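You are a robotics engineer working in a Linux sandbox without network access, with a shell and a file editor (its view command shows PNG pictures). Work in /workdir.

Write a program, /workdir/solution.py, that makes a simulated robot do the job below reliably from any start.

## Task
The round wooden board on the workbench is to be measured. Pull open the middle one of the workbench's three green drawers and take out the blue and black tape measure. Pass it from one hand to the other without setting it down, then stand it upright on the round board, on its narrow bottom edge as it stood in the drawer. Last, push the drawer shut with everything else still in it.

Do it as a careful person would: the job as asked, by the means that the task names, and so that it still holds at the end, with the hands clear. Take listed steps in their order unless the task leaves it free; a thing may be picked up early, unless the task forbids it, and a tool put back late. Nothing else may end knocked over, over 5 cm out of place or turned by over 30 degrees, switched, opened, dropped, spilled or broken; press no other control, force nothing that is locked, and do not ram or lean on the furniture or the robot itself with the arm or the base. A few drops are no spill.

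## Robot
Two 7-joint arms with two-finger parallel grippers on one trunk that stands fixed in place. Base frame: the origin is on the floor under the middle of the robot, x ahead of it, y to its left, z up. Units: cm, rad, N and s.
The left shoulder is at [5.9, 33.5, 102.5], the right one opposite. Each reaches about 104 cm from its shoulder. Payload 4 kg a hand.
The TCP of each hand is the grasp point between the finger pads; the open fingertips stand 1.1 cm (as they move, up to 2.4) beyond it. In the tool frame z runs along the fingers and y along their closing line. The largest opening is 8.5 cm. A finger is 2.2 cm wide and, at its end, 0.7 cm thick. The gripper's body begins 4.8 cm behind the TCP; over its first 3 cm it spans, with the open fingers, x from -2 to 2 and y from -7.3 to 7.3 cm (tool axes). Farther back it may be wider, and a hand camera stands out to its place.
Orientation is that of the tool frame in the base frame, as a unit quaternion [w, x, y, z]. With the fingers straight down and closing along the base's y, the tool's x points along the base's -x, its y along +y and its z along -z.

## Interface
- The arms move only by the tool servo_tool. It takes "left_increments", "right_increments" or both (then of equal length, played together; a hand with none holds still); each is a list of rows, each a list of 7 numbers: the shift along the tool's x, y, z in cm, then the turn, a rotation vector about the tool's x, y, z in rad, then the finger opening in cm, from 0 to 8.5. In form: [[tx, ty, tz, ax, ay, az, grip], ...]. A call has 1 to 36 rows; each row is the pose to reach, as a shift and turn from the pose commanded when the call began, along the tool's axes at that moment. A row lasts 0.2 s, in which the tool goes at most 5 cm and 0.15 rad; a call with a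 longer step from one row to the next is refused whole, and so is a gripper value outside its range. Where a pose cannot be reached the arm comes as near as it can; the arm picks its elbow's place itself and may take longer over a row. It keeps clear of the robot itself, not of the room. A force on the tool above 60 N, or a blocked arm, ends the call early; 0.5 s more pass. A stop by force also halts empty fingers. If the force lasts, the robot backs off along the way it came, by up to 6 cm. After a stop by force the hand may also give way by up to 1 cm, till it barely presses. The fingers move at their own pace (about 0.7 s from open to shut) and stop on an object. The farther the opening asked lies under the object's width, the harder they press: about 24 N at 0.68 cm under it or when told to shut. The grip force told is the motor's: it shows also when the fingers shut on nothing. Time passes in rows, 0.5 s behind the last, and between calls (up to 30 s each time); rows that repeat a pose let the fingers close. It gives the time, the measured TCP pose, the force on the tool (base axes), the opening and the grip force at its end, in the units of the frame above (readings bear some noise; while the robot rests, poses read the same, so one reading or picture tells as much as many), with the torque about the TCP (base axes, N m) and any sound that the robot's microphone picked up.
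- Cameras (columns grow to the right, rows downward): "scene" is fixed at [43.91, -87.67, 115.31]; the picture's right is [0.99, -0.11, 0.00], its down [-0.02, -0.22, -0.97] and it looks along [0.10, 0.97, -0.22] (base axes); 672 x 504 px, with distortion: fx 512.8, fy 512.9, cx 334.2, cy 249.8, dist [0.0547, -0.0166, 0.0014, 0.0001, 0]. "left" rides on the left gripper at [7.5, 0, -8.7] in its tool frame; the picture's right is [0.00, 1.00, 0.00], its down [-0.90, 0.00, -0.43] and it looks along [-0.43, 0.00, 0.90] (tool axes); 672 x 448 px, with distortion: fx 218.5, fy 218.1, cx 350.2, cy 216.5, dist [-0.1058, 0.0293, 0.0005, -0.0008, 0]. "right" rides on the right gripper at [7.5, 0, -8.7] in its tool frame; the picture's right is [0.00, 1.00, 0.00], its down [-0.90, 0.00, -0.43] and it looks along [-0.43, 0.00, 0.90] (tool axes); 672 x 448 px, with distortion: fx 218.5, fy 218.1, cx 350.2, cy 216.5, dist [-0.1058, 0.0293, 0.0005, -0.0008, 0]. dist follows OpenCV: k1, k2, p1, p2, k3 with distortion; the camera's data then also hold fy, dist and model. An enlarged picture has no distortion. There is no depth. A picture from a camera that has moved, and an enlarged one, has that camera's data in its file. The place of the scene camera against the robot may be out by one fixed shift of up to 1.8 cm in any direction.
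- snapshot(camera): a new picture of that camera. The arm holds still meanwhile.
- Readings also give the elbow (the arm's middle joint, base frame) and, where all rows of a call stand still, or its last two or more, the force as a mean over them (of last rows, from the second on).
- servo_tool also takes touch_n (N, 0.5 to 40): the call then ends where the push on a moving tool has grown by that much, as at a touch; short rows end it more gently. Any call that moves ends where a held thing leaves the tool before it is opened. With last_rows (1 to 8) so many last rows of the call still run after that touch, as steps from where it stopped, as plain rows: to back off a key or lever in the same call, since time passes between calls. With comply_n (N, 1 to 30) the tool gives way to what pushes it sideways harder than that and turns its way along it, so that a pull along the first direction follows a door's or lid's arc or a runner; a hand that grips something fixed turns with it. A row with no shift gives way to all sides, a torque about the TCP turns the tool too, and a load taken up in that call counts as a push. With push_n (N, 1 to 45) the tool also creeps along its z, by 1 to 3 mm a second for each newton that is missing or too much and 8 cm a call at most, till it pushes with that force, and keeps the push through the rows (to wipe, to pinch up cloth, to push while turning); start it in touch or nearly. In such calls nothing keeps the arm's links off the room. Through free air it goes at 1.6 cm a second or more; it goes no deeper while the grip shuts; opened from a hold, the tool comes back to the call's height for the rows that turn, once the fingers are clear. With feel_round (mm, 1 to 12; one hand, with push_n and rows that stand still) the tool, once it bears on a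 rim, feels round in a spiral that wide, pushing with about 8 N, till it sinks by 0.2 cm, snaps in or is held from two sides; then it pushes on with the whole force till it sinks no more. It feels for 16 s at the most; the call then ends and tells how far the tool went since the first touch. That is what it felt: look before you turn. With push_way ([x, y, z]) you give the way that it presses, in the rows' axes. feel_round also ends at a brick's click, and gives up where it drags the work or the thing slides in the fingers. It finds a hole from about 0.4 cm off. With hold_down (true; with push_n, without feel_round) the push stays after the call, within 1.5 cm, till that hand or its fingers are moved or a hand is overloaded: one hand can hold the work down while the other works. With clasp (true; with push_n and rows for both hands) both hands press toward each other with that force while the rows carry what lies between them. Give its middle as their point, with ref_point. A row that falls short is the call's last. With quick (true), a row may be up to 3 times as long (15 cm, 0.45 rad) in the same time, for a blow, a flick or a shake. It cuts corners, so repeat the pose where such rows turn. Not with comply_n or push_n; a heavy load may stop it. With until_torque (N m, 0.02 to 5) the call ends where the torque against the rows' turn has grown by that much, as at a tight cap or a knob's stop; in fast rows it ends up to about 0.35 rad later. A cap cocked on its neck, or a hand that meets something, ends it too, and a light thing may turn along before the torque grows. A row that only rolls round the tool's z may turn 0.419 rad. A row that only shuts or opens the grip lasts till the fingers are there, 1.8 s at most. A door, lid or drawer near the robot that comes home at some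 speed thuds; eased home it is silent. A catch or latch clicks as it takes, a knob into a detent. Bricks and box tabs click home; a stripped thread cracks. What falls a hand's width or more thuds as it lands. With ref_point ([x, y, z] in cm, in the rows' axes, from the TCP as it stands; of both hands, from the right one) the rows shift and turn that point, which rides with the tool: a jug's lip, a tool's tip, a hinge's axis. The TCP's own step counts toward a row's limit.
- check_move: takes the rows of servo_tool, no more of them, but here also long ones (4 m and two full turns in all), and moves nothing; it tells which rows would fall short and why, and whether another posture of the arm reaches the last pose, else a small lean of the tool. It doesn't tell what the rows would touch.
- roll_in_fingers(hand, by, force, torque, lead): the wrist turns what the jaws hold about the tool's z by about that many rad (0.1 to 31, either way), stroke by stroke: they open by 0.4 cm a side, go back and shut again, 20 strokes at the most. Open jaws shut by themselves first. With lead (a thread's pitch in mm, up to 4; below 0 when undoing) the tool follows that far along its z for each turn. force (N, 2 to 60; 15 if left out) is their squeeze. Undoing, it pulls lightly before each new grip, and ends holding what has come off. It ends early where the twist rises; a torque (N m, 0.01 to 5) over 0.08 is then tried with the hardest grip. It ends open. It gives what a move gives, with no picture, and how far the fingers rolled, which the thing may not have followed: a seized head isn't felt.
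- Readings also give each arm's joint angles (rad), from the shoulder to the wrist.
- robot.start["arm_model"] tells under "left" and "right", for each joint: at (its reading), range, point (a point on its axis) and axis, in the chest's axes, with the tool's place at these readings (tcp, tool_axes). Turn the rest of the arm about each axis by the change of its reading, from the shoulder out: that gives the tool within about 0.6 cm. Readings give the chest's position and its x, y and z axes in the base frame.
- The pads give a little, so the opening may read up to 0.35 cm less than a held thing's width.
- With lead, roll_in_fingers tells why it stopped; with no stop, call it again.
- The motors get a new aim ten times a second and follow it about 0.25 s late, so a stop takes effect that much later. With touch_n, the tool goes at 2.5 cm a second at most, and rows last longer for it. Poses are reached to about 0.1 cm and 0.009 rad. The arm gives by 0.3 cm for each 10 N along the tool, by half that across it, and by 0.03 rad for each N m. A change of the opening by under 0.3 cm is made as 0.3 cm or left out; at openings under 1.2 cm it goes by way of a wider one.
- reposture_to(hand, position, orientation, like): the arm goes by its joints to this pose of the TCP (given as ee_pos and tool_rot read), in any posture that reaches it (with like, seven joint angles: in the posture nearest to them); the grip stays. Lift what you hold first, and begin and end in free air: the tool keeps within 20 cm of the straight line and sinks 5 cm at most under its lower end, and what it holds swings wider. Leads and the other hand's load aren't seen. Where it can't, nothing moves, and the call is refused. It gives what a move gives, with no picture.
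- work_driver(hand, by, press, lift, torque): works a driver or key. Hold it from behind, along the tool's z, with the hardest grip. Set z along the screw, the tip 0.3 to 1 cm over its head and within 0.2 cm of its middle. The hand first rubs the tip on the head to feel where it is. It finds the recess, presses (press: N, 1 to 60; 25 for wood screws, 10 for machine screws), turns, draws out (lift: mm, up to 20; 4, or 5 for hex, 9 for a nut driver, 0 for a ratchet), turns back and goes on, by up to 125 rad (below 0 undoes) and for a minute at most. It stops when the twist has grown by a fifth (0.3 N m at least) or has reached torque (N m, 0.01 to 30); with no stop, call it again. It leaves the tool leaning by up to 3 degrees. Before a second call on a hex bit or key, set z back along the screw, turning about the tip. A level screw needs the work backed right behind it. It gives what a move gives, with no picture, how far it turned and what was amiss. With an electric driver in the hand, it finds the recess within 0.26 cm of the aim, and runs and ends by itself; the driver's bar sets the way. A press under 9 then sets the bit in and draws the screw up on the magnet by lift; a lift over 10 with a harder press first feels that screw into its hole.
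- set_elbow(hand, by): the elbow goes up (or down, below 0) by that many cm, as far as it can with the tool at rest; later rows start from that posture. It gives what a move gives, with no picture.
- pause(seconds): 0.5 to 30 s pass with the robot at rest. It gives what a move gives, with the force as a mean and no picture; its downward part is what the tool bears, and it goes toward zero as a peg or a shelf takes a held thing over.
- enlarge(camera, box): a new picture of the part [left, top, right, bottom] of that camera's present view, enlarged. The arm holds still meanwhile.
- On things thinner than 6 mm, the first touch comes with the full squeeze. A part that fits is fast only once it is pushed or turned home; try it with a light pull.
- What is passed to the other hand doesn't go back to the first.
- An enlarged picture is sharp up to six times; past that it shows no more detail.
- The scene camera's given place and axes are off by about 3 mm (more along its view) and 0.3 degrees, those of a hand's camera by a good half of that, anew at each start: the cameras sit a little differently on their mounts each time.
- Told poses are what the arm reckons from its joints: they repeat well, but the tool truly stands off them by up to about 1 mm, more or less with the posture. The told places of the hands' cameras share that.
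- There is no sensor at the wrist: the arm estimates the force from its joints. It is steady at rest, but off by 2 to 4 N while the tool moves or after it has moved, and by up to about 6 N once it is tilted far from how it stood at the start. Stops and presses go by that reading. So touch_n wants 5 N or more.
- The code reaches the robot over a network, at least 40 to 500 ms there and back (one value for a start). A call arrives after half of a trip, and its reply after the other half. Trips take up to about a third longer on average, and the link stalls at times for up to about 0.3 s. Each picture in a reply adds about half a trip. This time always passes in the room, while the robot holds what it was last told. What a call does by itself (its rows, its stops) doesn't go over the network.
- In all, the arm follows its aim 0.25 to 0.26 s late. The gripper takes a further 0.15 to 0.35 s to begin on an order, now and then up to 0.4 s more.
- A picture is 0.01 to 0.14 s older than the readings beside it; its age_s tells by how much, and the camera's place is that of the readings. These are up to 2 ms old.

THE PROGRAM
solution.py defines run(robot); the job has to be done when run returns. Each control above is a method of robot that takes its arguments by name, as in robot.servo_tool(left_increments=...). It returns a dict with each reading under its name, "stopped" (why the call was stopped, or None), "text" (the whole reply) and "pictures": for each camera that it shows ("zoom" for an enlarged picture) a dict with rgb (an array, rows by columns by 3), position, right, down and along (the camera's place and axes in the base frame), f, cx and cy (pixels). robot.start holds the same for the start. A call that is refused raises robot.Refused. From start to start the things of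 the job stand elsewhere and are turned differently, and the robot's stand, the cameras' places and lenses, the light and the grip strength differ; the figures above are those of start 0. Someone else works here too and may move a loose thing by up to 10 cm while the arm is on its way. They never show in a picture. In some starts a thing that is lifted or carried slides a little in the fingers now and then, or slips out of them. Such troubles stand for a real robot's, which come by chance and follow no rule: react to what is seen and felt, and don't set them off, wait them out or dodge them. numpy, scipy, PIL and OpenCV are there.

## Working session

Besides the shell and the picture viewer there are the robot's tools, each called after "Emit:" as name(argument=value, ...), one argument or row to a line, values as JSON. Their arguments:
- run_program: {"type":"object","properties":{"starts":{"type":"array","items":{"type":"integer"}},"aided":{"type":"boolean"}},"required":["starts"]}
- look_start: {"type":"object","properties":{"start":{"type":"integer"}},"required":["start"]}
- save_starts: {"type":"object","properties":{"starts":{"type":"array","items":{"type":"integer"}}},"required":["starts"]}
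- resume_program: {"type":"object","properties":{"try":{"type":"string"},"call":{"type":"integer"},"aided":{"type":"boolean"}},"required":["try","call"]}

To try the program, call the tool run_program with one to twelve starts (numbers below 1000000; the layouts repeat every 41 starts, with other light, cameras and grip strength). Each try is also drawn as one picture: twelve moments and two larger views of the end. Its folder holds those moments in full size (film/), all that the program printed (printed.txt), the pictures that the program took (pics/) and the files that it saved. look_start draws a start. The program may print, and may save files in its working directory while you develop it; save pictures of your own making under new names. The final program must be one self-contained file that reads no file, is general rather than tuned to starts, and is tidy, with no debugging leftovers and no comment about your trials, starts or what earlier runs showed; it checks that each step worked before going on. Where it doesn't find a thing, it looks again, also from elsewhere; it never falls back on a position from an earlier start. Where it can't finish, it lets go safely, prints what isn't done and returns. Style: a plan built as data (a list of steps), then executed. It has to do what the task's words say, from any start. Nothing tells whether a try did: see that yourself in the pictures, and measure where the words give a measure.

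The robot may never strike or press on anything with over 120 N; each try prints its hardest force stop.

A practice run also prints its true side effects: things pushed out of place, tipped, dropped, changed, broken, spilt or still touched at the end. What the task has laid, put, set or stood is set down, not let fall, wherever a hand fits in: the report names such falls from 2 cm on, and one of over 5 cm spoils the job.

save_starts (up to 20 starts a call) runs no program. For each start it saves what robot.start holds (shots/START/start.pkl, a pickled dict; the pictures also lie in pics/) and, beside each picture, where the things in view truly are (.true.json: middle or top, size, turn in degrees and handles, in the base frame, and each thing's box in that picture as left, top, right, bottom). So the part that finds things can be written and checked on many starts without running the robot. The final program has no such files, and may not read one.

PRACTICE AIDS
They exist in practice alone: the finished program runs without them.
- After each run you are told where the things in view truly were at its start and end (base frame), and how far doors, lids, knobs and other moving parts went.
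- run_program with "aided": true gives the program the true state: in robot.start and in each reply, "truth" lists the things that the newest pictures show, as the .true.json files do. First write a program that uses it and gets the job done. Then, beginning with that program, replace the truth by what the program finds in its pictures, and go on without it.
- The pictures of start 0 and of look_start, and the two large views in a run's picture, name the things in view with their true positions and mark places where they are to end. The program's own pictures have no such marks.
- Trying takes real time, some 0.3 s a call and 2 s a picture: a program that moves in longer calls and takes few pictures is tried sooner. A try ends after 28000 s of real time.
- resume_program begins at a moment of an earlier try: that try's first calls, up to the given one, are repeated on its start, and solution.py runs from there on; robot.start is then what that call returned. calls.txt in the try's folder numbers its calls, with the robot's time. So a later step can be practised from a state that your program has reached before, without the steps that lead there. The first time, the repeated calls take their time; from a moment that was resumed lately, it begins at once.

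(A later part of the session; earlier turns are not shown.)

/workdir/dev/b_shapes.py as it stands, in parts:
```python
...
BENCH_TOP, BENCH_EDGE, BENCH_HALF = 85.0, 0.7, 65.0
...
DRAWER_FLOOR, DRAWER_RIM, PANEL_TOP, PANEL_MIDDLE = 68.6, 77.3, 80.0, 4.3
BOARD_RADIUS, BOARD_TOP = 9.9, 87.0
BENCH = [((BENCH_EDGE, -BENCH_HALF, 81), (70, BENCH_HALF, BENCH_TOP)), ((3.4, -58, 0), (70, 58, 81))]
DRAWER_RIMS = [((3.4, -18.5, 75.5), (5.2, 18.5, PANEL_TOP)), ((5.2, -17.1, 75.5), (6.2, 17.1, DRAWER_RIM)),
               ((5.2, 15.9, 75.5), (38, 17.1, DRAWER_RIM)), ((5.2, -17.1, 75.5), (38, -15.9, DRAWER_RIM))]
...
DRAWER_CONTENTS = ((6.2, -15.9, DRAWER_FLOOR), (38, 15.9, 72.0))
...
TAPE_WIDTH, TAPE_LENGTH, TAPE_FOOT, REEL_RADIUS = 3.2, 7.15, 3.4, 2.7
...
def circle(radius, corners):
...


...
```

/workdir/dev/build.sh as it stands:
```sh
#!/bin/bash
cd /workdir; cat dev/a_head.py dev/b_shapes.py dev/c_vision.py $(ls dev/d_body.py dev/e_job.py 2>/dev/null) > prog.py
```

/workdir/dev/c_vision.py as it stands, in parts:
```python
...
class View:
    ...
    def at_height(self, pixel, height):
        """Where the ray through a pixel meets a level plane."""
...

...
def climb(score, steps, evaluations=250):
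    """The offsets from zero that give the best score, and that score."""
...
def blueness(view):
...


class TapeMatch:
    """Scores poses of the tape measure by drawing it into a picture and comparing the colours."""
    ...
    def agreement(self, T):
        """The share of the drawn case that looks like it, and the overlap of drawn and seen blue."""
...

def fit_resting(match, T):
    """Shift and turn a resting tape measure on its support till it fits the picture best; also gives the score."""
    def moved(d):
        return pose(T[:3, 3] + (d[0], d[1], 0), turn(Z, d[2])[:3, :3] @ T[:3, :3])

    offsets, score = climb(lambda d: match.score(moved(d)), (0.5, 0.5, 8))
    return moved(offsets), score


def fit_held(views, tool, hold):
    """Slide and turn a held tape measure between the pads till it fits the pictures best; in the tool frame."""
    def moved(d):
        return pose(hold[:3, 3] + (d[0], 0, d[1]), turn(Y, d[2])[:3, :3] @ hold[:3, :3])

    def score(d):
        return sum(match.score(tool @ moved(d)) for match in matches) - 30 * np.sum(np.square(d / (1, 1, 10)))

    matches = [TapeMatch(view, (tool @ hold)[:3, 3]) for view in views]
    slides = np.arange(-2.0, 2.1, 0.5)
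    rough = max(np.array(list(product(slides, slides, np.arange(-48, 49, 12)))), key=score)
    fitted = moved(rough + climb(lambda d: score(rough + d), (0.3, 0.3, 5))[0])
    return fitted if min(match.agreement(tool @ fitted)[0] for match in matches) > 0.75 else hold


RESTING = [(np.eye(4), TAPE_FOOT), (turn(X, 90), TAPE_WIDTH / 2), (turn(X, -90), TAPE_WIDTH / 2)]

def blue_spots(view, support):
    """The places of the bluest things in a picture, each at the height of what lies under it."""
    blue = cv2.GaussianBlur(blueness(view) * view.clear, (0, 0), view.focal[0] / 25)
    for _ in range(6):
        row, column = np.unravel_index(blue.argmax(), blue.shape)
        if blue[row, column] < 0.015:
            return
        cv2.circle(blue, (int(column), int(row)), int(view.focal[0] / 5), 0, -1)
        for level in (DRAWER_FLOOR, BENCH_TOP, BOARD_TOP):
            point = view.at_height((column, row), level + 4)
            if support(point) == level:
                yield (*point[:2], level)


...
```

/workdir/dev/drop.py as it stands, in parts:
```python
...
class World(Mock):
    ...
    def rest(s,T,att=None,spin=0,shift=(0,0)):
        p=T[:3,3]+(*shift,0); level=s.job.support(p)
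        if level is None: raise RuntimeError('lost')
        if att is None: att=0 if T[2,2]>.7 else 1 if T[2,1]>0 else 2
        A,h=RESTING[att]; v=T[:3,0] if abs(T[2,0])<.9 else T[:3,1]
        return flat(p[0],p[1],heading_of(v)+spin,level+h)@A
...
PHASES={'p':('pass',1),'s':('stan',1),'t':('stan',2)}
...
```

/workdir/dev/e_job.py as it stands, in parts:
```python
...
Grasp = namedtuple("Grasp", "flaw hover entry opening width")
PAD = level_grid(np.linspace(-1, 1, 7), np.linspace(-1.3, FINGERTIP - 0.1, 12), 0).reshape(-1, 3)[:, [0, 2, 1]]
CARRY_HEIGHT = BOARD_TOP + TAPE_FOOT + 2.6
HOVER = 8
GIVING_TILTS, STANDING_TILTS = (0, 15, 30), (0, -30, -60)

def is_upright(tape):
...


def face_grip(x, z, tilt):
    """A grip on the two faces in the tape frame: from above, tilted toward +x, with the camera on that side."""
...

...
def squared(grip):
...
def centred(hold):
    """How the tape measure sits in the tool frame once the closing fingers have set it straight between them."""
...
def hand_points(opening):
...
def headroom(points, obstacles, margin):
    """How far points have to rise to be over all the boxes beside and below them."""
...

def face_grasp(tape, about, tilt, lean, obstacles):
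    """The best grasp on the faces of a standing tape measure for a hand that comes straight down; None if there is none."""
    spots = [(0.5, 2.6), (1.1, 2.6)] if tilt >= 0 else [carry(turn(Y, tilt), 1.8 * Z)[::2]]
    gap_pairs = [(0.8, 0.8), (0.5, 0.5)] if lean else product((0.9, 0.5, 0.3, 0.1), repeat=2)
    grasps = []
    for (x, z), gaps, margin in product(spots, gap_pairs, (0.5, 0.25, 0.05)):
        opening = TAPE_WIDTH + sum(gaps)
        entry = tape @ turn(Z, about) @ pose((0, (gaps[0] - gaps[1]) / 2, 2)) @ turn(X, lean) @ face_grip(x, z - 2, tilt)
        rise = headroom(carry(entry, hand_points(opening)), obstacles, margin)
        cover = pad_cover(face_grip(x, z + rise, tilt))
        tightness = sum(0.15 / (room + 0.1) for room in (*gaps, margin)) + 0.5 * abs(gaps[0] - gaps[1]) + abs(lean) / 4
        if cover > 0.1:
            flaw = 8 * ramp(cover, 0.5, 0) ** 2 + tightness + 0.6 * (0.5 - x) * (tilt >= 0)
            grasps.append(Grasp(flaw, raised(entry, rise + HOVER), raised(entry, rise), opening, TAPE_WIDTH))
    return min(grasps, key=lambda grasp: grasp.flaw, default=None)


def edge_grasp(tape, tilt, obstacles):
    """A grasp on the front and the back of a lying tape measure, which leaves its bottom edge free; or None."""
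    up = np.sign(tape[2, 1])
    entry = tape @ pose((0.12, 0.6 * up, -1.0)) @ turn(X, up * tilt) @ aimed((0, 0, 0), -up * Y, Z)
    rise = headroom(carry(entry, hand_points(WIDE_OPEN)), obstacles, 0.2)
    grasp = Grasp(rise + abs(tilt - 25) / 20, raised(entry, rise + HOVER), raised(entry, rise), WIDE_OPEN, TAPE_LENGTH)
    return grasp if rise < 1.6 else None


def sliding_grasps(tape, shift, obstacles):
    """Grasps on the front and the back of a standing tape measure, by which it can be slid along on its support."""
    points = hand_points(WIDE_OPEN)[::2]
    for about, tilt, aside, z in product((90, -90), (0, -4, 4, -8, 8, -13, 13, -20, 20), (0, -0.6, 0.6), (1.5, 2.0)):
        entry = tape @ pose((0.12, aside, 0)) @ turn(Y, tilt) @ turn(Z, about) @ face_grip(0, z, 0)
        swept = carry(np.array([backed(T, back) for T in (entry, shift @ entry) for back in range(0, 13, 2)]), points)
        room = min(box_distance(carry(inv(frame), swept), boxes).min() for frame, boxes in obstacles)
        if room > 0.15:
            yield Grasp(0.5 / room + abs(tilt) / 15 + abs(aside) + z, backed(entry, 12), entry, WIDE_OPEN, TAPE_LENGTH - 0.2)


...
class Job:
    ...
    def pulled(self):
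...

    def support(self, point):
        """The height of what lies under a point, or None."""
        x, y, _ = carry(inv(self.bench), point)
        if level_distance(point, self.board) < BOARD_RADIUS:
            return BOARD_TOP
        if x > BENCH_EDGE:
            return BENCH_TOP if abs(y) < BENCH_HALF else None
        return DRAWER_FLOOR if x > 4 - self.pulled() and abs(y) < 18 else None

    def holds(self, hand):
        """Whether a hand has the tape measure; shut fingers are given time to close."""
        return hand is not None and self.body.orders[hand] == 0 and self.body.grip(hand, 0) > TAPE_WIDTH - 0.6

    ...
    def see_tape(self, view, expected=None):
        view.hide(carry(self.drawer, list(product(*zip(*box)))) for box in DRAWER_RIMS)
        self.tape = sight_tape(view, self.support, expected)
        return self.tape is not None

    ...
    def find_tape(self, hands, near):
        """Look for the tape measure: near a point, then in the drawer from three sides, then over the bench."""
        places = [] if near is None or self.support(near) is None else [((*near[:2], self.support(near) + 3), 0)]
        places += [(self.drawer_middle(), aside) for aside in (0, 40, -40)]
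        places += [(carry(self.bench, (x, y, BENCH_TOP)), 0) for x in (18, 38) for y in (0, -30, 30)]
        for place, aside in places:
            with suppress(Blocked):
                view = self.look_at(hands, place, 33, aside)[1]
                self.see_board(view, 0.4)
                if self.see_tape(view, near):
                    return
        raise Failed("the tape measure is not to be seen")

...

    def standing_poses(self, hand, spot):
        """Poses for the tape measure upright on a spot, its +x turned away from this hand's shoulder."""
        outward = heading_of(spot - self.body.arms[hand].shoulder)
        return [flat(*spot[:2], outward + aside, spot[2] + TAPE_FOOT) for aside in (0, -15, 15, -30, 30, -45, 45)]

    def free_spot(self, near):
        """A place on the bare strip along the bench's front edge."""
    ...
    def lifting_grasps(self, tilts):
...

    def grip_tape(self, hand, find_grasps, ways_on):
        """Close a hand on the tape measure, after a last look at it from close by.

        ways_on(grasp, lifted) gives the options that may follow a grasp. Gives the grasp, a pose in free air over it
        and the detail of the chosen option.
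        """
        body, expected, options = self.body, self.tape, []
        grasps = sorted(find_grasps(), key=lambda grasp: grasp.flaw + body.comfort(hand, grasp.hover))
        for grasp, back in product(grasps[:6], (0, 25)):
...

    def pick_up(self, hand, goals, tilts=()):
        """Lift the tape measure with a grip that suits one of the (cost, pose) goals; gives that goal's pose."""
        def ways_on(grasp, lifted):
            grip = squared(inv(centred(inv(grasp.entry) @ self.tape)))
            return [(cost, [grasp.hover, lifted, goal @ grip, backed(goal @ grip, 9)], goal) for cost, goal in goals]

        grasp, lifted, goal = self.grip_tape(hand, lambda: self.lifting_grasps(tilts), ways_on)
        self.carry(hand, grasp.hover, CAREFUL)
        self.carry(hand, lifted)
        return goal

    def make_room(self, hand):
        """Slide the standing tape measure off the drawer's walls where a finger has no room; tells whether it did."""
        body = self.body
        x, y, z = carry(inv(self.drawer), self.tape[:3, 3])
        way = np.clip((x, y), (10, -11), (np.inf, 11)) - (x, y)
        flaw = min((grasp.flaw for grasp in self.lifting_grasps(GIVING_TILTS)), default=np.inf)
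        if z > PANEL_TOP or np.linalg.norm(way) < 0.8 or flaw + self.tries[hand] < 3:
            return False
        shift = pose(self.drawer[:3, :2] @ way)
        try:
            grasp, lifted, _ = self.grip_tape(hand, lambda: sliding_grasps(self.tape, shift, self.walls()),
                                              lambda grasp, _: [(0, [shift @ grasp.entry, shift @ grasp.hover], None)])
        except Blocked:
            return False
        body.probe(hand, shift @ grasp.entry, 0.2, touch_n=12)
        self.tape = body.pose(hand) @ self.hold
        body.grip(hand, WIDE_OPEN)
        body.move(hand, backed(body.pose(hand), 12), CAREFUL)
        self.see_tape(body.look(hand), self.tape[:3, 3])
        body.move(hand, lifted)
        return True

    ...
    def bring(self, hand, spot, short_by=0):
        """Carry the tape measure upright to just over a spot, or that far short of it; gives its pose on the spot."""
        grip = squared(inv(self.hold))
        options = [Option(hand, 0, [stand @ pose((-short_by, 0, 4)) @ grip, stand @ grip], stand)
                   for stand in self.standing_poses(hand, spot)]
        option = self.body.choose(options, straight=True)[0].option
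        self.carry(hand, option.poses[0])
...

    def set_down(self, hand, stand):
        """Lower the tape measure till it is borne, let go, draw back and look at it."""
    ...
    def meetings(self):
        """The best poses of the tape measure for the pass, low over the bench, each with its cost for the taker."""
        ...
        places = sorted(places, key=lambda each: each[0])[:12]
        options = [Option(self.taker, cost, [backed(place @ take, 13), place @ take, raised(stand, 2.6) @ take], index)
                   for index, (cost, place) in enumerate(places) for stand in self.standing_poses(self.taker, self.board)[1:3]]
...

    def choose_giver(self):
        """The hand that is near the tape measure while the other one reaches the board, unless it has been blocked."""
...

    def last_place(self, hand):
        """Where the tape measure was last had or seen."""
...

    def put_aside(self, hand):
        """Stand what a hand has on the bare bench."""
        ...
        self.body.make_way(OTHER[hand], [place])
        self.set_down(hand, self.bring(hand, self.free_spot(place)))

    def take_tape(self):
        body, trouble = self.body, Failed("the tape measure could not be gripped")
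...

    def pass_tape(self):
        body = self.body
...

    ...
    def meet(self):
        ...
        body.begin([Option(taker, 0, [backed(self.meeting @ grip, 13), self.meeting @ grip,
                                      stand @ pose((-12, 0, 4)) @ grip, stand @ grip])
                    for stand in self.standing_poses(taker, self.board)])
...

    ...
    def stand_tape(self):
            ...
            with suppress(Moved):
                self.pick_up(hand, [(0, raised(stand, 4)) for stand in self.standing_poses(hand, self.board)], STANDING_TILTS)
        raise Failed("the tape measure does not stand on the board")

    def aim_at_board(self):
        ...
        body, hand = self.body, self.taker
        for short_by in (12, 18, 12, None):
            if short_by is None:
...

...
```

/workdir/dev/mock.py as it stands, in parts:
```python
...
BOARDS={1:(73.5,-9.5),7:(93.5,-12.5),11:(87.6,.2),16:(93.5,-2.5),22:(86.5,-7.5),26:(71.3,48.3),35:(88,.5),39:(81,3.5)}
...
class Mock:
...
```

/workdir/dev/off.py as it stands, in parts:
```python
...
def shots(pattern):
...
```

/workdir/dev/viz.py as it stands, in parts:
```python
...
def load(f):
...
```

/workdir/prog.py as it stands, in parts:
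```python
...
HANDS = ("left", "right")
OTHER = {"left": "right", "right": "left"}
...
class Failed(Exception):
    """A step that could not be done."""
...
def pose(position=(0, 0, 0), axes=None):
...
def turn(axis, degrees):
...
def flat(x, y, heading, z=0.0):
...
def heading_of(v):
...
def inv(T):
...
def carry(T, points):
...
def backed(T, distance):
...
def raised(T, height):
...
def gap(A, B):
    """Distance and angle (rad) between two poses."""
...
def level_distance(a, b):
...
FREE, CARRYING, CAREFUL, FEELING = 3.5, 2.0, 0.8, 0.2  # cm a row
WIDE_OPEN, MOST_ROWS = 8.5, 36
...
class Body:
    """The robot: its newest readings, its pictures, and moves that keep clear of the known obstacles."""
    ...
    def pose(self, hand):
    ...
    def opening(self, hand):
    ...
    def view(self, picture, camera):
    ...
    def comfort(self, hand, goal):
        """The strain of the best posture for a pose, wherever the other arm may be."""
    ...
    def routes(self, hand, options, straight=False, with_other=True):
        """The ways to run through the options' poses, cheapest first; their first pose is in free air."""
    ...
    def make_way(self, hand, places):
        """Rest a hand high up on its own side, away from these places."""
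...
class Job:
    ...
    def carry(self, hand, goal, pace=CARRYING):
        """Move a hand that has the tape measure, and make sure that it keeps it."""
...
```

```bash
cd /workdir; python3 - <<'E'
import glob,re,numpy as np
for d in sorted(glob.glob('runs/0*')):
    try: L=open(d+'/log.txt').read()
    except: continue
    P=[(m.group(1),np.array(list(map(float,m.group(2).split())))[:2]) for m in re.finditer(r'\[(\d+ \d+s)\] see_board True [\d.]+ \[([^\]]*)\]',L)]
    if P and max(np.linalg.norm(p-P[0][1]) for _,p in P)>3.5: print(d,[(t,p.round(0).tolist()) for t,p in P])
E
grep -v "^    " runs/018_start3/log.txt | cut -c1-160
```

```text
runs/018_start3 [('3 7s', [90.0, -18.0]), ('51 134s', [84.0, -11.0]), ('63 161s', [84.0, -11.0]), ('65 163s', [84.0, -11.0]), ('72 177s', [84.0, -11.0])]
[0 0s] == find the workbench
[0 0s] == find the round board
[3 7s] see_board True 0.5 [ 90.39 -17.8   87.  ] err [ 0.01 -0.1 ]
[3 7s] == pull the middle drawer open
[16 43s] see_drawer True s=22.47 err [0.04 0.1 ]
[16 43s] see_tape [13.46  8.21 72.  ] -169 up=1 err [-0.24 -0.24 -0.1 ] yaw 1 tilt 0/1
[16 43s] == open it as far as is needed
[16 43s] == take the tape measure out
[21 62s] see_tape [13.48  8.33 72.  ] -169 up=1 err [-0.2  -0.13 -0.1 ] yaw -0 tilt 0/1
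[27 78s] == pass it to the other hand
[32 88s] see_hold moved [-0.08 -0.17 -0.27]  prior 
[38 104s] == stand it on the round board
[41 113s] INJECT [('stan', 1, 0)] at [ 28.39 -21.    94.4 ]
[46 121s] == stand it on the round board
[51 134s] see_board True 0.4 [ 84.01 -10.59  87.  ] err [ 0.09 -0.21]
[51 134s] see_tape [ 49.84 -22.86  88.4 ] 32 up=1 err [-0.13  0.01 -0.1 ] yaw 0 tilt 0/1
[54 143s] see_tape [ 49.6  -22.87  88.4 ] 33 up=1 err [ 0.09 -0.11 -0.1 ] yaw 1 tilt 0/1
[63 161s] see_board True 0.15 [ 84.01 -10.59  87.  ] 
[65 163s] see_board True 0.04 [ 84.41 -10.59  87.  ] 
[65 163s] see_hold moved [-0.08  0.61 -0.87]  prior 
[67 170s] serv right stopped in row 17 (right hand): the force on the tool changed by as much as was asked; the commanded pose now lies on the row's line, as fa
[72 177s] see_board True 0.4 [ 84.01 -10.59  87.  ] 
[72 177s] see_tape [55.22 -8.39 90.4 ] 15 up=1 
[72 177s] == move the hands away
[73 184s] == push the drawer shut
[82 216s] serv left stopped in row 14 (left hand): the force on the tool changed by as much as was asked; the commanded pose now lies on the row's line, as far 
[85 222s] == clear the hands
```

```bash
cd /workdir; cat > t7.py <<'E'
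import sys; sys.path[:0]=['/workdir','/workdir/dev']
from off import *
seen={}
for d in sorted(glob.glob('/workdir/runs/01[0-8]*')):
    if not os.path.exists(d+'/shots.pkl'): continue
    S=pickle.load(open(d+'/shots.pkl','rb')); i=int(d.split('start')[1])%41
    tape=None
    for s in S:
        k=s['known']
        if 'tape' in k and 'meeting' not in k: tape=carry(inv(k['bench']),k['tape'][:3,3])
        if 'meeting' in k and tape is not None:
            m=carry(inv(k['bench']),k['meeting'][:3,3]); b=carry(inv(k['bench']),k['board']); P=np.linspace(tape,m,100)
            void=((P[:,0]<2)&(abs(P[:,1])>15)).mean()*level_distance(tape,m)
            seen[i]=f"{i}: head {heading_of(k['bench'][:3,0]):.0f} tape {tape[:2].round()} meet {m[1]:.0f} board {b[:2].round()} len {level_distance(tape,m):.0f} void {void:.0f}"; break
for i in sorted(seen): print(seen[i])
E
python3 t7.py
```

```text
0: head -0 tape [-18.  13.] meet -0 board [21. -9.] len 31 void 0
1: head 0 tape [-13.  12.] meet 12 board [ 17. -12.] len 23 void 0
2: head -0 tape [-10.   9.] meet 12 board [ 42. -15.] len 20 void 0
3: head -0 tape [-9.  8.] meet 0 board [ 39. -16.] len 21 void 0
5: head 0 tape [-18.  12.] meet 0 board [ 28. -14.] len 31 void 0
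6: head 0 tape [-19.  11.] meet 0 board [27. -7.] len 31 void 0
7: head -0 tape [-13.   9.] meet 12 board [ 41. -19.] len 23 void 0
8: head 0 tape [-13.   5.] meet 12 board [ 29. -17.] len 24 void 0
9: head -0 tape [-14.   9.] meet -0 board [ 32. -15.] len 25 void 0
11: head -0 tape [-12.  12.] meet 0 board [ 36. -13.] len 25 void 0
13: head -45 tape [-16.   9.] meet 24 board [ 39. -17.] len 30 void 9
14: head -45 tape [-19.  12.] meet -12 board [ 32. -16.] len 38 void 0
15: head -0 tape [-11.  11.] meet 0 board [ 20. -12.] len 23 void 0
16: head -0 tape [-12.   7.] meet 12 board [ 42. -15.] len 22 void 0
17: head -0 tape [-16.  12.] meet 0 board [ 23. -10.] len 29 void 0
19: head -0 tape [-17.  10.] meet -12 board [ 25. -20.] len 35 void 0
20: head -0 tape [-14.   7.] meet -0 board [ 21. -17.] len 25 void 0
21: head -0 tape [-12.  12.] meet 0 board [ 24. -15.] len 25 void 0
22: head 0 tape [-14.  12.] meet 0 board [ 30. -15.] len 27 void 0
23: head 0 tape [-15.   8.] meet -0 board [ 29. -13.] len 26 void 0
24: head -0 tape [-14.  12.] meet -0 board [ 30. -10.] len 27 void 0
25: head -0 tape [-13.  11.] meet 0 board [ 34. -15.] len 25 void 0
26: head 44 tape [-6. -3.] meet -36 board [28. -9.] len 37 void 5
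27: head -0 tape [-11.  11.] meet -12 board [ 40. -11.] len 31 void 0
28: head -0 tape [-14.  13.] meet -0 board [ 19. -19.] len 27 void 0
29: head -0 tape [-12.  12.] meet 0 board [ 37. -18.] len 25 void 0
30: head -0 tape [-13.  12.] meet 0 board [ 25. -11.] len 26 void 0
31: head -0 tape [-8.  8.] meet 0 board [ 37. -13.] len 20 void 0
32: head -0 tape [-13.  11.] meet 0 board [ 31. -15.] len 25 void 0
33: head 0 tape [-15.  12.] meet 0 board [ 37. -16.] len 27 void 0
34: head -0 tape [-8. 11.] meet 12 board [ 36. -15.] len 18 void 0
35: head -0 tape [-11.   8.] meet -24 board [ 38. -12.] len 38 void 0
36: head -0 tape [-10.  11.] meet 24 board [ 36. -15.] len 23 void 8
37: head -0 tape [-11.  12.] meet 12 board [20. -9.] len 21 void 0
38: head -0 tape [-12.  11.] meet 0 board [ 21. -11.] len 25 void 0
39: head -0 tape [-11.   9.] meet 0 board [30. -9.] len 23 void 0
40: head -0 tape [-8.  6.] meet 0 board [ 36. -18.] len 19 void 0
```

```bash
cd /workdir; mkdir -p dev/bak1; cp dev/[a-e]_*.py dev/bak1/; python3 - <<'E'
def sub(path, pairs):
    s=open(path).read()
    for a,b in pairs:
        assert s.count(a)==1,(s.count(a),a)
        s=s.replace(a,b)
    open(path,'w').write(s)
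def between(path,a,b,new):
    s=open(path).read(); i=s.index(a); j=s.index(b,i) if b else len(s)
    open(path,'w').write(s[:i]+new+s[j:])

V='dev/c_vision.py'
between(V,'def fit_resting','def fit_held','''def fit_resting(match, plane, T):
    """Shift and turn a tape measure, posed in the frame of the plane that it rests on, till it fits the picture best."""
    def moved(d):
        return plane @ pose(T[:3, 3] + (d[0], d[1], 0), turn(Z, d[2])[:3, :3] @ T[:3, :3])

    return moved(climb(lambda d: match.score(moved(d)), (0.5, 0.5, 8))[0])


''')
between(V,'def blue_spots',None,'''def blue_spots(view, supports):
    """For each of the bluest things in a picture, the planes that it may rest on."""
    blue = cv2.GaussianBlur(blueness(view) * view.clear, (0, 0), view.focal[0] / 25)
    for _ in range(6):
        row, column = np.unravel_index(blue.argmax(), blue.shape)
        if blue[row, column] < 0.015:
            return
        cv2.circle(blue, (int(column), int(row)), int(view.focal[0] / 5), 0, -1)
        for level in (DRAWER_FLOOR, BENCH_TOP):
            yield [plane for plane in supports(view.at_height((column, row), level + 4)) if abs(plane[2, 3] - level) < 5]


def sight_tape(view, supports, expected=None):
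    """The pose of the tape measure at rest, or None; supports(point) gives the planes that it may rest on there."""
    shifts = list(product(np.linspace(-2.4, 2.4, 7), repeat=2))
    for planes in filter(None, ([] if expected is None else supports(expected), *blue_spots(view, supports))):
        match, fits = TapeMatch(view, carry(planes[0], 4 * Z)), []
        for plane, (attitude, height) in product(planes, RESTING):
            def score(T):
                return match.score(plane @ T)

            trials = [max((flat(x, y, heading, height) @ attitude for x, y in shifts), key=score)
                      for heading in range(0, 360, 20)]
            fits += [fit_resting(match, plane, T) for T in sorted(trials, key=score)[-5:]]
        T = max(fits, key=match.score)
        case, blue = match.agreement(T)
        if case > 0.74 and blue > 0.3:
            return T
    return None
''')
J='dev/e_job.py'
between(J,'    def support(self','    def holds','''    def supports(self, point):
        """The planes, as poses under a point, that a thing there may rest on; at the board's rim it may lean."""
        x, y, _ = carry(inv(self.bench), point)
        outside = level_distance(point, self.board) - BOARD_RADIUS
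        levels = {BOARD_TOP: outside < 2,
                  BENCH_TOP: outside > 0 and x > BENCH_EDGE and abs(y) < BENCH_HALF,
                  DRAWER_FLOOR: 4 - self.pulled() < x < BENCH_EDGE and abs(y) < 18}
        rim = flat(*self.board[:2], heading_of(point - self.board), BOARD_TOP) @ pose(BOARD_RADIUS * X)
        leaning = [rim @ turn(Y, 20) @ pose(outside * X)] if -2 < outside < 5 else []
        return [pose((*point[:2], level)) for level, there in levels.items() if there] + leaning

''')
sub(J,[("sight_tape(view, self.support, expected)","sight_tape(view, self.supports, expected)"),
("places = [] if near is None or self.support(near) is None else [((*near[:2], self.support(near) + 3), 0)]",
 "places = [] if near is None else [(carry(plane, 3 * Z), 0) for plane in self.supports(near)[:1]]"),
("GIVING_TILTS, STANDING_TILTS = (0, 15, 30), (0, -30, -60)","GIVING_TILTS, REACHING_TILTS, STANDING_TILTS = (0, 15, 30), (0, 15, 30, 45, 60), (0, -30, -60)\nREACH = 103"),
("spots = [(0.5, 2.6), (1.1, 2.6)] if tilt >= 0 else [carry(turn(Y, tilt), 1.8 * Z)[::2]]",
 "spots = [(0.5, 2.6), (1.1, 2.6)] if tilt in GIVING_TILTS else [carry(turn(Y, tilt), (2.6 if tilt > 0 else 1.8) * Z)[::2]]"),
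("0.6 * (0.5 - x) * (tilt >= 0)","0.6 * (0.5 - x) * (tilt in GIVING_TILTS)"),
("grasps.append(Grasp(flaw, raised(entry, rise + HOVER), raised(entry, rise), opening, TAPE_WIDTH))",
 "grasps.append(from_above(tape, flaw, raised(entry, rise), opening, TAPE_WIDTH))"),
("def face_grasp(",'''def from_above(tape, flaw, entry, opening, width):
    """The grasp that comes down square to the plane that the tape measure rests on."""
    axis = tape[:3, np.abs(tape[2, :3]).argmax()]
    return Grasp(flaw, pose(HOVER * axis * np.sign(axis[2])) @ entry, entry, opening, width)


def face_grasp('''),
])
between(J,'def edge_grasp','def sliding_grasps','''def end_grasps(tape, obstacles):
    """Grasps on the front and the back of the tape measure, standing or lying, that leave its bottom edge free."""
    for about, tilt in product((90, -90), (30, 45, 55, 65, 72, 80)):
        entry = tape @ pose((0.12, 0, 0)) @ turn(Z, about) @ face_grip(-0.6, -1.0, -tilt)
        rise = headroom(carry(entry, hand_points(WIDE_OPEN)), obstacles, 0.2)
        if entry[2, 2] < -0.55 and rise < 1.6:
            yield from_above(tape, 1.5 + rise + abs(tilt - 65) / 20, raised(entry, rise), WIDE_OPEN, TAPE_LENGTH)


''')
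between(J,'    def standing_poses','    def grip_tape','''    def standing_poses(self, hand, spot, asides=(0, -15, 15, -30, 30, -45, 45)):
        """Poses for the tape measure upright on a spot, its +x turned away from this hand's shoulder."""
        outward = heading_of(spot - self.body.arms[hand].shoulder)
        return [flat(*spot[:2], outward + aside, spot[2] + TAPE_FOOT) for aside in asides]

    def free_spots(self, near):
        """Places on the bare strip along the bench's front edge, the nearest first."""
        spots = carry(self.bench, [(8, y, BENCH_TOP) for y in range(-25, 46, 10)])
        spots = spots[level_distance(spots, self.board) > BOARD_RADIUS + 7]
        return spots[level_distance(spots, near).argsort()]

    def walls(self):
        board = [(flat(*self.board[:2], heading), [BOARD_STRIP]) for heading in range(0, 180, 30)]
        return [(self.bench, BENCH[:1]), (self.drawer, DRAWER_RIMS), *board]

    def face_grasps(self, tilts):
        styles = product((0, 180), tilts, (0, -5, 5, -10, 10)) if is_upright(self.tape) else []
        obstacles = [*self.walls(), (self.drawer, [DRAWER_CONTENTS])]
        return list(filter(None, (face_grasp(self.tape, *style, obstacles) for style in styles)))

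    def end_grasps(self):
        return list(end_grasps(self.tape, self.walls()))

''')
between(J,'    def pick_up','    def make_room','''    def pick_up(self, hand, find_grasps, goals):
        """Lift the tape measure with a grip that suits one of the (cost, pose) goals; gives that goal's pose."""
        def ways_on(grasp, lifted):
            grip = squared(inv(centred(inv(grasp.entry) @ self.tape)))
            for (cost, goal), spin in product(goals, (0,) if grasp.width == TAPE_WIDTH else (0, 110, -110)):
                spun = pose(lifted[:3, 3], (turn(Z, spin) @ lifted)[:3, :3])
                yield cost + abs(spin) / 200, [grasp.hover, lifted, spun, goal @ grip, backed(goal @ grip, 9)], (spun, goal)

        grasp, lifted, (spun, goal) = self.grip_tape(hand, find_grasps, ways_on)
        self.carry(hand, grasp.hover, CAREFUL)
        self.carry(hand, lifted)
        if gap(lifted, spun)[1] > 0.1:
            self.carry(hand, spun)
        return goal

''')
sub(J,[("self.lifting_grasps(GIVING_TILTS)), default","self.face_grasps(GIVING_TILTS)), default"),
("stand @ pose((-short_by, 0, 4)) @ grip","stand @ pose((-short_by, 0, CLEARANCE)) @ grip"),
("CARRY_HEIGHT = BOARD_TOP + TAPE_FOOT + 2.6\nHOVER = 8","HOVER, CLEARANCE = 8, 2.6\nCARRY_HEIGHT = BOARD_TOP + TAPE_FOOT + CLEARANCE"),
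("raised(stand, 2.6) @ take","raised(stand, CLEARANCE) @ take"),
("stand @ pose((-12, 0, 4)) @ grip","stand @ pose((-16, 0, CLEARANCE)) @ grip"),
("for short_by in (12, 18, 12, None)","for short_by in (16, 10, 16, None)"),
("self.bring(hand, self.free_spot(place))","self.bring(hand, self.free_spots(place)[0])"),
("""self.pick_up(hand, [(0, raised(stand, 4)) for stand in self.standing_poses(hand, self.board)], STANDING_TILTS)""",
 """self.pick_up(hand, lambda: self.face_grasps(STANDING_TILTS) + self.end_grasps(),
                             [(0, raised(stand, CLEARANCE)) for stand in self.standing_poses(hand, self.board)])"""),
])
between(J,'    def choose_giver','    def last_place','''    def choose_hands(self):
        """The giver is near the tape measure and not often blocked; the taker reaches the board."""
        def distance(hand, point):
            return level_distance(point, self.body.arms[hand].shoulder)

        self.giver = min(HANDS, key=lambda hand: (distance(OTHER[hand], self.board) > REACH, self.tries[hand] + max(
            distance(hand, self.tape[:3, 3]) / 72, distance(OTHER[hand], self.board) / 97)))
        self.taker = OTHER[self.giver]

''')
between(J,'    def take_tape','    def pass_tape','''    def stand_afresh(self):
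        """With the nearer hand, stand a fallen tape measure on the bench so that the giver can take it by its faces."""
        body, giver, place = self.body, self.giver, self.tape[:3, 3]
        hand = min(HANDS, key=lambda hand: level_distance(place, body.arms[hand].shoulder))
        grips = [turn(Z, about) @ face_grip(1, 2.6, tilt) for about in (90, -90) for tilt in (15, 45)]
        goals = [(min(body.comfort(giver, raised(stand @ grip, HOVER)) for grip in grips)
                  + body.comfort(hand, stand @ face_grip(0, 0, -55)) + level_distance(spot, place) / 30, raised(stand, 4))
                 for spot in self.free_spots(place)[:4] for stand in self.standing_poses(hand, spot, range(-90, 91, 30))]
        self.giver, self.taker = hand, OTHER[hand]
        body.make_way(self.taker, [place, carry(self.bench, (10, 0, 0))])
        goal = self.pick_up(hand, self.end_grasps, sorted(goals, key=lambda goal: goal[0])[:5])
        self.carry(hand, goal @ squared(inv(self.hold)))
        self.set_down(hand, raised(goal, -4))
        self.tries[giver] = 0

    def take_tape(self):
        body, trouble = self.body, Failed("the tape measure could not be gripped")
        for _ in range(5):
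            if self.holds(self.giver):
                if body.opening(self.giver) < TAPE_WIDTH + 1:
                    rise = max(0, CARRY_HEIGHT - (body.pose(self.giver) @ self.hold)[2, 3])
                    return self.carry(self.giver, raised(body.pose(self.giver), rise))
                self.put_aside(self.giver)
            if self.tape is None:
                if self.giver:
                    body.make_way(self.taker, [body.pose(self.giver)[:3, 3]])
                self.find_tape([self.giver] if self.giver else HANDS, self.last_place(self.giver))
            self.choose_hands()
            giver, on_bench = self.giver, self.tape[2, 3] > BENCH_TOP
            try:
                if not is_upright(self.tape) or on_bench and self.tries[giver] % 2:
                    self.stand_afresh()
                    continue
                body.make_way(self.taker, [self.tape[:3, 3], carry(self.bench, (10, 0, 0))])
                if not self.make_room(giver):
                    tilts = REACHING_TILTS if on_bench else GIVING_TILTS
                    self.meeting = self.pick_up(giver, lambda: self.face_grasps(tilts), self.meetings())
                    return
            except Blocked as blocked:
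                self.tries[giver] += 1
                trouble = blocked
            except Moved:
                continue
        raise trouble

''')
sub('dev/b_shapes.py',[("BENCH = [","BOARD_STRIP = ((-9.7, -2.6, BENCH_TOP), (9.7, 2.6, BOARD_TOP))\nBENCH = [")])
sub('dev/drop.py',[("level=s.job.support(p)\n        if level is None: raise RuntimeError('lost')","P=s.job.supports(p)\n        if not P: raise RuntimeError('lost')\n        level=P[0][2,3]")])
E
bash dev/build.sh; export OMP_NUM_THREADS=1 OPENBLAS_NUM_THREADS=1; (timeout 550 python3 dev/drop.py 14,p,0 26,p,0 13,p,1 13,p,2 13,p,3 0,p,0 34,p,0 36,p,0 > /tmp/d0.txt 2>&1 & timeout 550 python3 dev/drop.py 9,s,0 19,s,0 23,s,0 33,s,0 39,s,0 13,s,1 14,s,1 26,s,1 14,s,2 26,s,2 > /tmp/d1.txt 2>&1; wait); cut -c1-200 /tmp/d0.txt /tmp/d1.txt
```

```text
14 ('pass', 1) 0 FAIL (8,-1,88) h93 att0 l X r pass:F pass:B pass:B pass:B pass:B pass:B n=51 cpu=16
26 ('pass', 1) 0 ok (6,-20,88) h-72 att0 r X le r l pass:F n=80 cpu=20
13 ('pass', 1) 1 ok (6,15,88) h-102 att0 l X re l r pass:F n=77 cpu=18
13 ('pass', 1) 2 ok (5,24,87) h-116 att2 l X re l r pass:F n=76 cpu=15
13 ('pass', 1) 3 ok (5,26,88) h-108 att0 l X re l r pass:F n=76 cpu=16
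0 ('pass', 1) 0 ok (6,9,87) h-74 att1 l X le l r pass:F n=73 cpu=16
34 ('pass', 1) 0 ok (6,10,87) h-102 att2 le l X le l r pass:F n=96 cpu=20
36 ('pass', 1) 0 ok (7,20,87) h87 att1 le l X le l r pass:F n=82 cpu=18
9 ('stan', 1) 0 ok (19,-16,88) h173 att0 l r X r stan:F n=60 cpu=12
19 ('stan', 1) 0 FAIL (8,-16,87) h-110 att2 l r X stan:F stan:B stan:B stan:B stan:B stan:B n=42 cpu=15
23 ('stan', 1) 0 ok (7,-12,87) h42 att1 l r X re stan:F stan:B stan:B n=63 cpu=13
33 ('stan', 1) 0 FAIL (16,-13,87) h59 att1 l r X stan:F stan:B stan:B stan:B stan:B stan:B n=42 cpu=15
39 ('stan', 1) 0 ok (12,-13,87) h70 att1 l r X re stan:F stan:B stan:B n=61 cpu=11
13 ('stan', 1) 1 ok (16,15,87) h-148 att1 l r X re stan:F n=61 cpu=13
14 ('stan', 1) 1 FAIL (8,-15,87) h52 att1 l r X stan:F stan:B stan:B stan:B stan:B stan:B n=43 cpu=15
26 ('stan', 1) 1 ok (8,-25,87) h-50 att1 r l X le stan:F n=63 cpu=12
14 ('stan', 1) 2 ok (12,-17,88) h46 att0 l r X r stan:F n=61 cpu=10
26 ('stan', 1) 2 ok (12,-23,88) h-53 att0 r l X l stan:F n=63 cpu=10
```

```bash
cd /workdir; cat > t6.py <<'E'
import sys; sys.path[:0]=['/workdir','/workdir/dev']
from drop import *
import drop
drop.ATTEMPTS=2
plain=Body.choose
def choose(b,options,straight=False):
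    try: return plain(b,options,straight)
    except Blocked:
        print('BLOCKED in',[f.name for f in traceback.extract_stack()[-6:-1]],len(options))
        if options:
            h=options[0].hand
            for k in range(1,len(options[0].poses)+1):
                print('  poses',k,len(b.routes(h,[o._replace(poses=o.poses[:k]) for o in options],straight)),'best comfort of this pose',min(b.comfort(h,o.poses[k-1]) for o in options[::3]), 'dist',level_distance(options[0].poses[k-1][:3,3],b.arms[h].shoulder).round())
        raise
Body.choose=choose
for a in sys.argv[1:]:
    i,p,seed=a.split(','); m=case(int(i),PHASES[p],int(seed))
E
python3 t6.py 19,s,0 33,s,0 14,s,1 14,p,0 2>&1 | cut -c1-200
```

```text
BLOCKED in ['case', 'stand_tape', 'pick_up', 'grip_tape', 'begin'] 210
  poses 1 1323 best comfort of this pose 0.0 dist 70.0
  poses 2 0 best comfort of this pose inf dist 70.0
  poses 3 0 best comfort of this pose inf dist 70.0
  poses 4 0 best comfort of this pose inf dist 70.0
  poses 5 0 best comfort of this pose 0.0 dist 70.0
  poses 6 0 best comfort of this pose 0.0 dist 70.0
  poses 7 0 best comfort of this pose 0.0 dist 84.0
  poses 8 0 best comfort of this pose 0.0 dist 77.0
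19 ('stan', 1) 0 FAIL (8,-16,87) h-110 att2 l r X stan:F stan:B n=42 cpu=17
BLOCKED in ['case', 'stand_tape', 'pick_up', 'grip_tape', 'begin'] 210
  poses 1 1239 best comfort of this pose 0.0 dist 73.0
  poses 2 0 best comfort of this pose inf dist 73.0
  poses 3 0 best comfort of this pose inf dist 73.0
  poses 4 0 best comfort of this pose inf dist 73.0
  poses 5 0 best comfort of this pose 0.0 dist 73.0
  poses 6 0 best comfort of this pose 0.0 dist 73.0
  poses 7 0 best comfort of this pose 0.14503149493611922 dist 92.0
  poses 8 0 best comfort of this pose 0.0 dist 86.0
33 ('stan', 1) 0 FAIL (16,-13,87) h59 att1 l r X stan:F stan:B n=42 cpu=17
BLOCKED in ['case', 'take_tape', 'make_room', 'grip_tape', 'begin'] 0
BLOCKED in ['case', 'stand_tape', 'pick_up', 'grip_tape', 'begin'] 210
  poses 1 2268 best comfort of this pose 0.0 dist 77.0
  poses 2 0 best comfort of this pose inf dist 77.0
  poses 3 0 best comfort of this pose inf dist 77.0
  poses 4 0 best comfort of this pose inf dist 77.0
  poses 5 0 best comfort of this pose 0.0 dist 77.0
  poses 6 0 best comfort of this pose 0.0 dist 77.0
  poses 7 0 best comfort of this pose 0.034119420163513936 dist 87.0
  poses 8 0 best comfort of this pose 0.0 dist 81.0
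14 ('stan', 1) 1 FAIL (8,-15,87) h52 att1 l r X stan:F stan:B n=43 cpu=21
BLOCKED in ['case', 'take_tape', 'make_room', 'grip_tape', 'begin'] 0
BLOCKED in ['pass_tape', 'take_tape', 'pick_up', 'grip_tape', 'begin'] 12
  poses 1 43 best comfort of this pose 1.7095709395238878 dist 83.0
  poses 2 0 best comfort of this pose inf dist 83.0
  poses 3 0 best comfort of this pose inf dist 83.0
  poses 4 0 best comfort of this pose inf dist 83.0
  poses 5 0 best comfort of this pose 1.7095709395238878 dist 83.0
  poses 6 0 best comfort of this pose 1.7095709395238878 dist 83.0
  poses 7 0 best comfort of this pose 0.0 dist 77.0
  poses 8 0 best comfort of this pose 0.0 dist 72.0
BLOCKED in ['<module>', 'case', 'pass_tape', 'meet', 'begin'] 7
  poses 1 112 best comfort of this pose 0.0 dist 68.0
  poses 2 105 best comfort of this pose 0.0 dist 74.0
  poses 3 56 best comfort of this pose 0.09292622145637576 dist 83.0
  poses 4 0 best comfort of this pose inf dist 99.0
14 ('pass', 1) 0 FAIL (8,-1,88) h93 att0 l X r pass:F pass:B n=43 cpu=14
```

```bash
cd /workdir; sed -i 's/^REACH = 103/REACH = 98/' dev/e_job.py; bash dev/build.sh; export OMP_NUM_THREADS=1 OPENBLAS_NUM_THREADS=1; python3 - <<'E'
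import sys; sys.path[:0]=['/workdir','/workdir/dev']
from mock import *
for i in range(41):
    m=Mock(i); print(i,[int(level_distance(BOARDS[i],m.arm[h].shoulder)) for h in HANDS],end='; ')
E
(timeout 500 python3 dev/drop.py $(for i in 14 14 14 14; do echo 14,p,$((RANDOM%100)); done) 14,p,0 $(for i in $(seq 1 2 40); do echo $i,p,1; done) > /tmp/d0.txt 2>&1 & timeout 500 python3 dev/drop.py $(for i in $(seq 0 2 40); do echo $i,s,1; done) 2,t,0 7,t,0 16,t,0 27,t,0 40,t,0 2,t,1 7,t,1 16,t,1 27,t,1 40,t,1 > /tmp/d1.txt 2>&1; wait); cut -c1-150 /tmp/d0.txt /tmp/d1.txt
```

```text
0 [84, 76]; 1 [80, 71]; 2 [98, 89]; 3 [98, 85]; 4 [88, 84]; 5 [95, 87]; 6 [91, 88]; 7 [98, 89]; 8 [88, 77]; 9 [100, 89]; 10 [91, 92]; 11 [88, 88]; 12 [86, 82]; 13 [125, 73]; 14 [101, 87]; 15 [83, 66]; 16 [94, 92]; 17 [90, 89]; 18 [101, 88]; 19 [89, 84]; 20 [85, 74]; 21 [82, 72]; 22 [90, 84]; 23 [86, 86]; 24 [87, 85]; 25 [93, 88]; 26 [66, 104]; 27 [90, 92]; 28 [84, 65]; 29 [90, 87]; 30 [83, 81]; 31 [93, 85]; 32 [84, 83]; 33 [94, 92]; 34 [93, 84]; 35 [88, 88]; 36 [98, 82]; 37 [79, 69]; 38 [75, 73]; 39 [80, 83]; 40 [92, 85]; 14 ('pass', 1) 64 ok (9,-10,88) h117 att0 l X le re l r pass:F n=99 cpu=20
14 ('pass', 1) 10 FAIL (13,-14,87) h66 att1 l X pass:F pass:B pass:B pass:B pass:B pass:B n=34 cpu=32
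14 ('pass', 1) 16 ok (10,-11,88) h72 att0 l X le re l r pass:F n=95 cpu=18
14 ('pass', 1) 11 ok (9,-8,88) h75 att0 l X le re l r pass:F n=94 cpu=18
14 ('pass', 1) 0 ok (8,-1,88) h93 att0 l X le re l r pass:F n=91 cpu=18
1 ('pass', 1) 1 ok (10,5,88) h113 att0 l X l r pass:F n=60 cpu=12
3 ('pass', 1) 1 ok (13,1,88) h91 att0 l X l r pass:F n=59 cpu=12
5 ('pass', 1) 1 ok (6,1,88) h-144 att0 l X l r pass:F n=59 cpu=12
7 ('pass', 1) 1 ok (6,14,87) h70 att2 l X le l r pass:F n=73 cpu=15
9 ('pass', 1) 1 ok (10,-1,88) h-90 att0 l X l r pass:F n=60 cpu=12
11 ('pass', 1) 1 ok (13,-0,88) h-70 att0 l X l r pass:F n=61 cpu=13
13 ('pass', 1) 1 ok (6,15,88) h-102 att0 l X re l r pass:F n=77 cpu=15
15 ('pass', 1) 1 ok (6,12,87) h-121 att2 l X le l r pass:F n=77 cpu=15
17 ('pass', 1) 1 ok (4,7,87) h-146 att1 l X le l r pass:F n=73 cpu=17
19 ('pass', 1) 1 ok (7,-7,88) h-121 att0 l X l r pass:F n=58 cpu=13
21 ('pass', 1) 1 ok (7,1,88) h89 att0 l X l r pass:F n=59 cpu=13
23 ('pass', 1) 1 ok (5,1,87) h82 att1 l X le l r pass:F n=77 cpu=16
25 ('pass', 1) 1 ok (8,5,87) h-133 att1 l X le l r pass:F n=75 cpu=18
27 ('pass', 1) 1 ok (8,-17,88) h76 att0 r X r l pass:F n=60 cpu=13
29 ('pass', 1) 1 ok (7,11,88) h-91 att0 l X l r pass:F n=69 cpu=14
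31 ('pass', 1) 1 ok (6,3,88) h143 att0 l X l r pass:F n=60 cpu=15
33 ('pass', 1) 1 ok (7,-1,87) h40 att1 l X le l r pass:F n=78 cpu=17
35 ('pass', 1) 1 ok (7,-17,88) h-89 att0 r X r l pass:F n=59 cpu=14
37 ('pass', 1) 1 ok (7,10,88) h69 att0 l X l r pass:F n=60 cpu=14
39 ('pass', 1) 1 ok (10,-2,87) h127 att2 l X le l r pass:F n=74 cpu=19
0 ('stan', 1) 1 ok (9,-17,87) h-147 att1 l r X re stan:F n=57 cpu=14
2 ('stan', 1) 1 ok (22,-2,88) h29 att0 l r X r stan:F n=57 cpu=11
4 ('stan', 1) 1 ok (17,-20,88) h30 att0 l r X r stan:F n=60 cpu=11
6 ('stan', 1) 1 ok (12,-13,87) h-90 att1 l r X re stan:F n=57 cpu=13
8 ('stan', 1) 1 ok (11,-4,87) h-59 att1 l r X re stan:F n=72 cpu=13
10 ('stan', 1) 1 FAIL (13,-18,87) h-35 att2 r l X stan:F stan:B stan:B stan:B stan:B stan:B n=41 cpu=15
12 ('stan', 1) 1 FAIL (11,3,87) h-69 att2 l r X stan:F stan:B stan:B stan:B stan:B stan:B n=40 cpu=10
14 ('stan', 1) 1 FAIL (8,-15,87) h52 att1 l r X stan:F stan:B stan:B stan:B stan:B stan:B n=43 cpu=14
16 ('stan', 1) 1 ok (28,-15,88) h-113 att0 l r X re stan:F n=61 cpu=11
18 ('stan', 1) 1 FAIL (23,-7,87) h-144 att2 l r X stan:F stan:B stan:B stan:B stan:B stan:B n=42 cpu=14
20 ('stan', 1) 1 ok (9,-10,87) h48 att1 l r X re stan:F n=59 cpu=11
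22 ('stan', 1) 1 ok (14,-2,88) h-161 att0 le l r X r stan:F n=70 cpu=13
24 ('stan', 1) 1 ok (13,-11,88) h-111 att0 l r X r stan:F n=57 cpu=11
26 ('stan', 1) 1 ok (8,-25,87) h-50 att1 r l X le stan:F n=63 cpu=13
28 ('stan', 1) 1 ok (8,-7,88) h97 att0 le l r X r stan:F n=79 cpu=14
30 ('stan', 1) 1 ok (11,-24,88) h-139 att0 l r X r stan:F n=58 cpu=11
32 ('stan', 1) 1 ok (19,-20,88) h-132 att0 le l r X r stan:F n=80 cpu=15
34 ('stan', 1) 1 ok (18,-15,87) h163 att1 le l r X re stan:F stan:B stan:B n=82 cpu=15
36 ('stan', 1) 1 ok (16,-4,87) h42 att1 le l r X re stan:F stan:B stan:B n=70 cpu=15
38 ('stan', 1) 1 ok (10,-3,88) h75 att0 l r X r stan:F n=57 cpu=11
40 ('stan', 1) 1 ok (16,-11,88) h-166 att0 l r X r stan:F n=62 cpu=11
2 ('stan', 2) 0 ok (25,-14,88) h3 att0 l r X r stan:F n=58 cpu=11
7 ('stan', 2) 0 ok (39,-17,90) h47 att0 l r X stan:F n=43 cpu=8
16 ('stan', 2) 0 ok (38,-13,90) h-134 att0 l r X stan:F n=42 cpu=9
27 ('stan', 2) 0 ok (36,-13,90) h-172 att0 r l X stan:F n=41 cpu=8
40 ('stan', 2) 0 FAIL (35,-22,89) h156 att1 l r X stan:F stan:B stan:B stan:B stan:B stan:B n=45 cpu=8
2 ('stan', 2) 1 FAIL (45,-14,89) h38 att2 l r X stan:F stan:B stan:B stan:B stan:B stan:B n=41 cpu=10
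7 ('stan', 2) 1 ok (37,-15,90) h5 att0 l r X stan:F n=43 cpu=10
16 ('stan', 2) 1 ok (43,-12,90) h-119 att0 l r X stan:F n=42 cpu=10
27 ('stan', 2) 1 ok (39,-9,90) h131 att0 r l X stan:F n=41 cpu=9
40 ('stan', 2) 1 ok (37,-18,89) h141 att2 l r X re stan:F n=65 cpu=12
```

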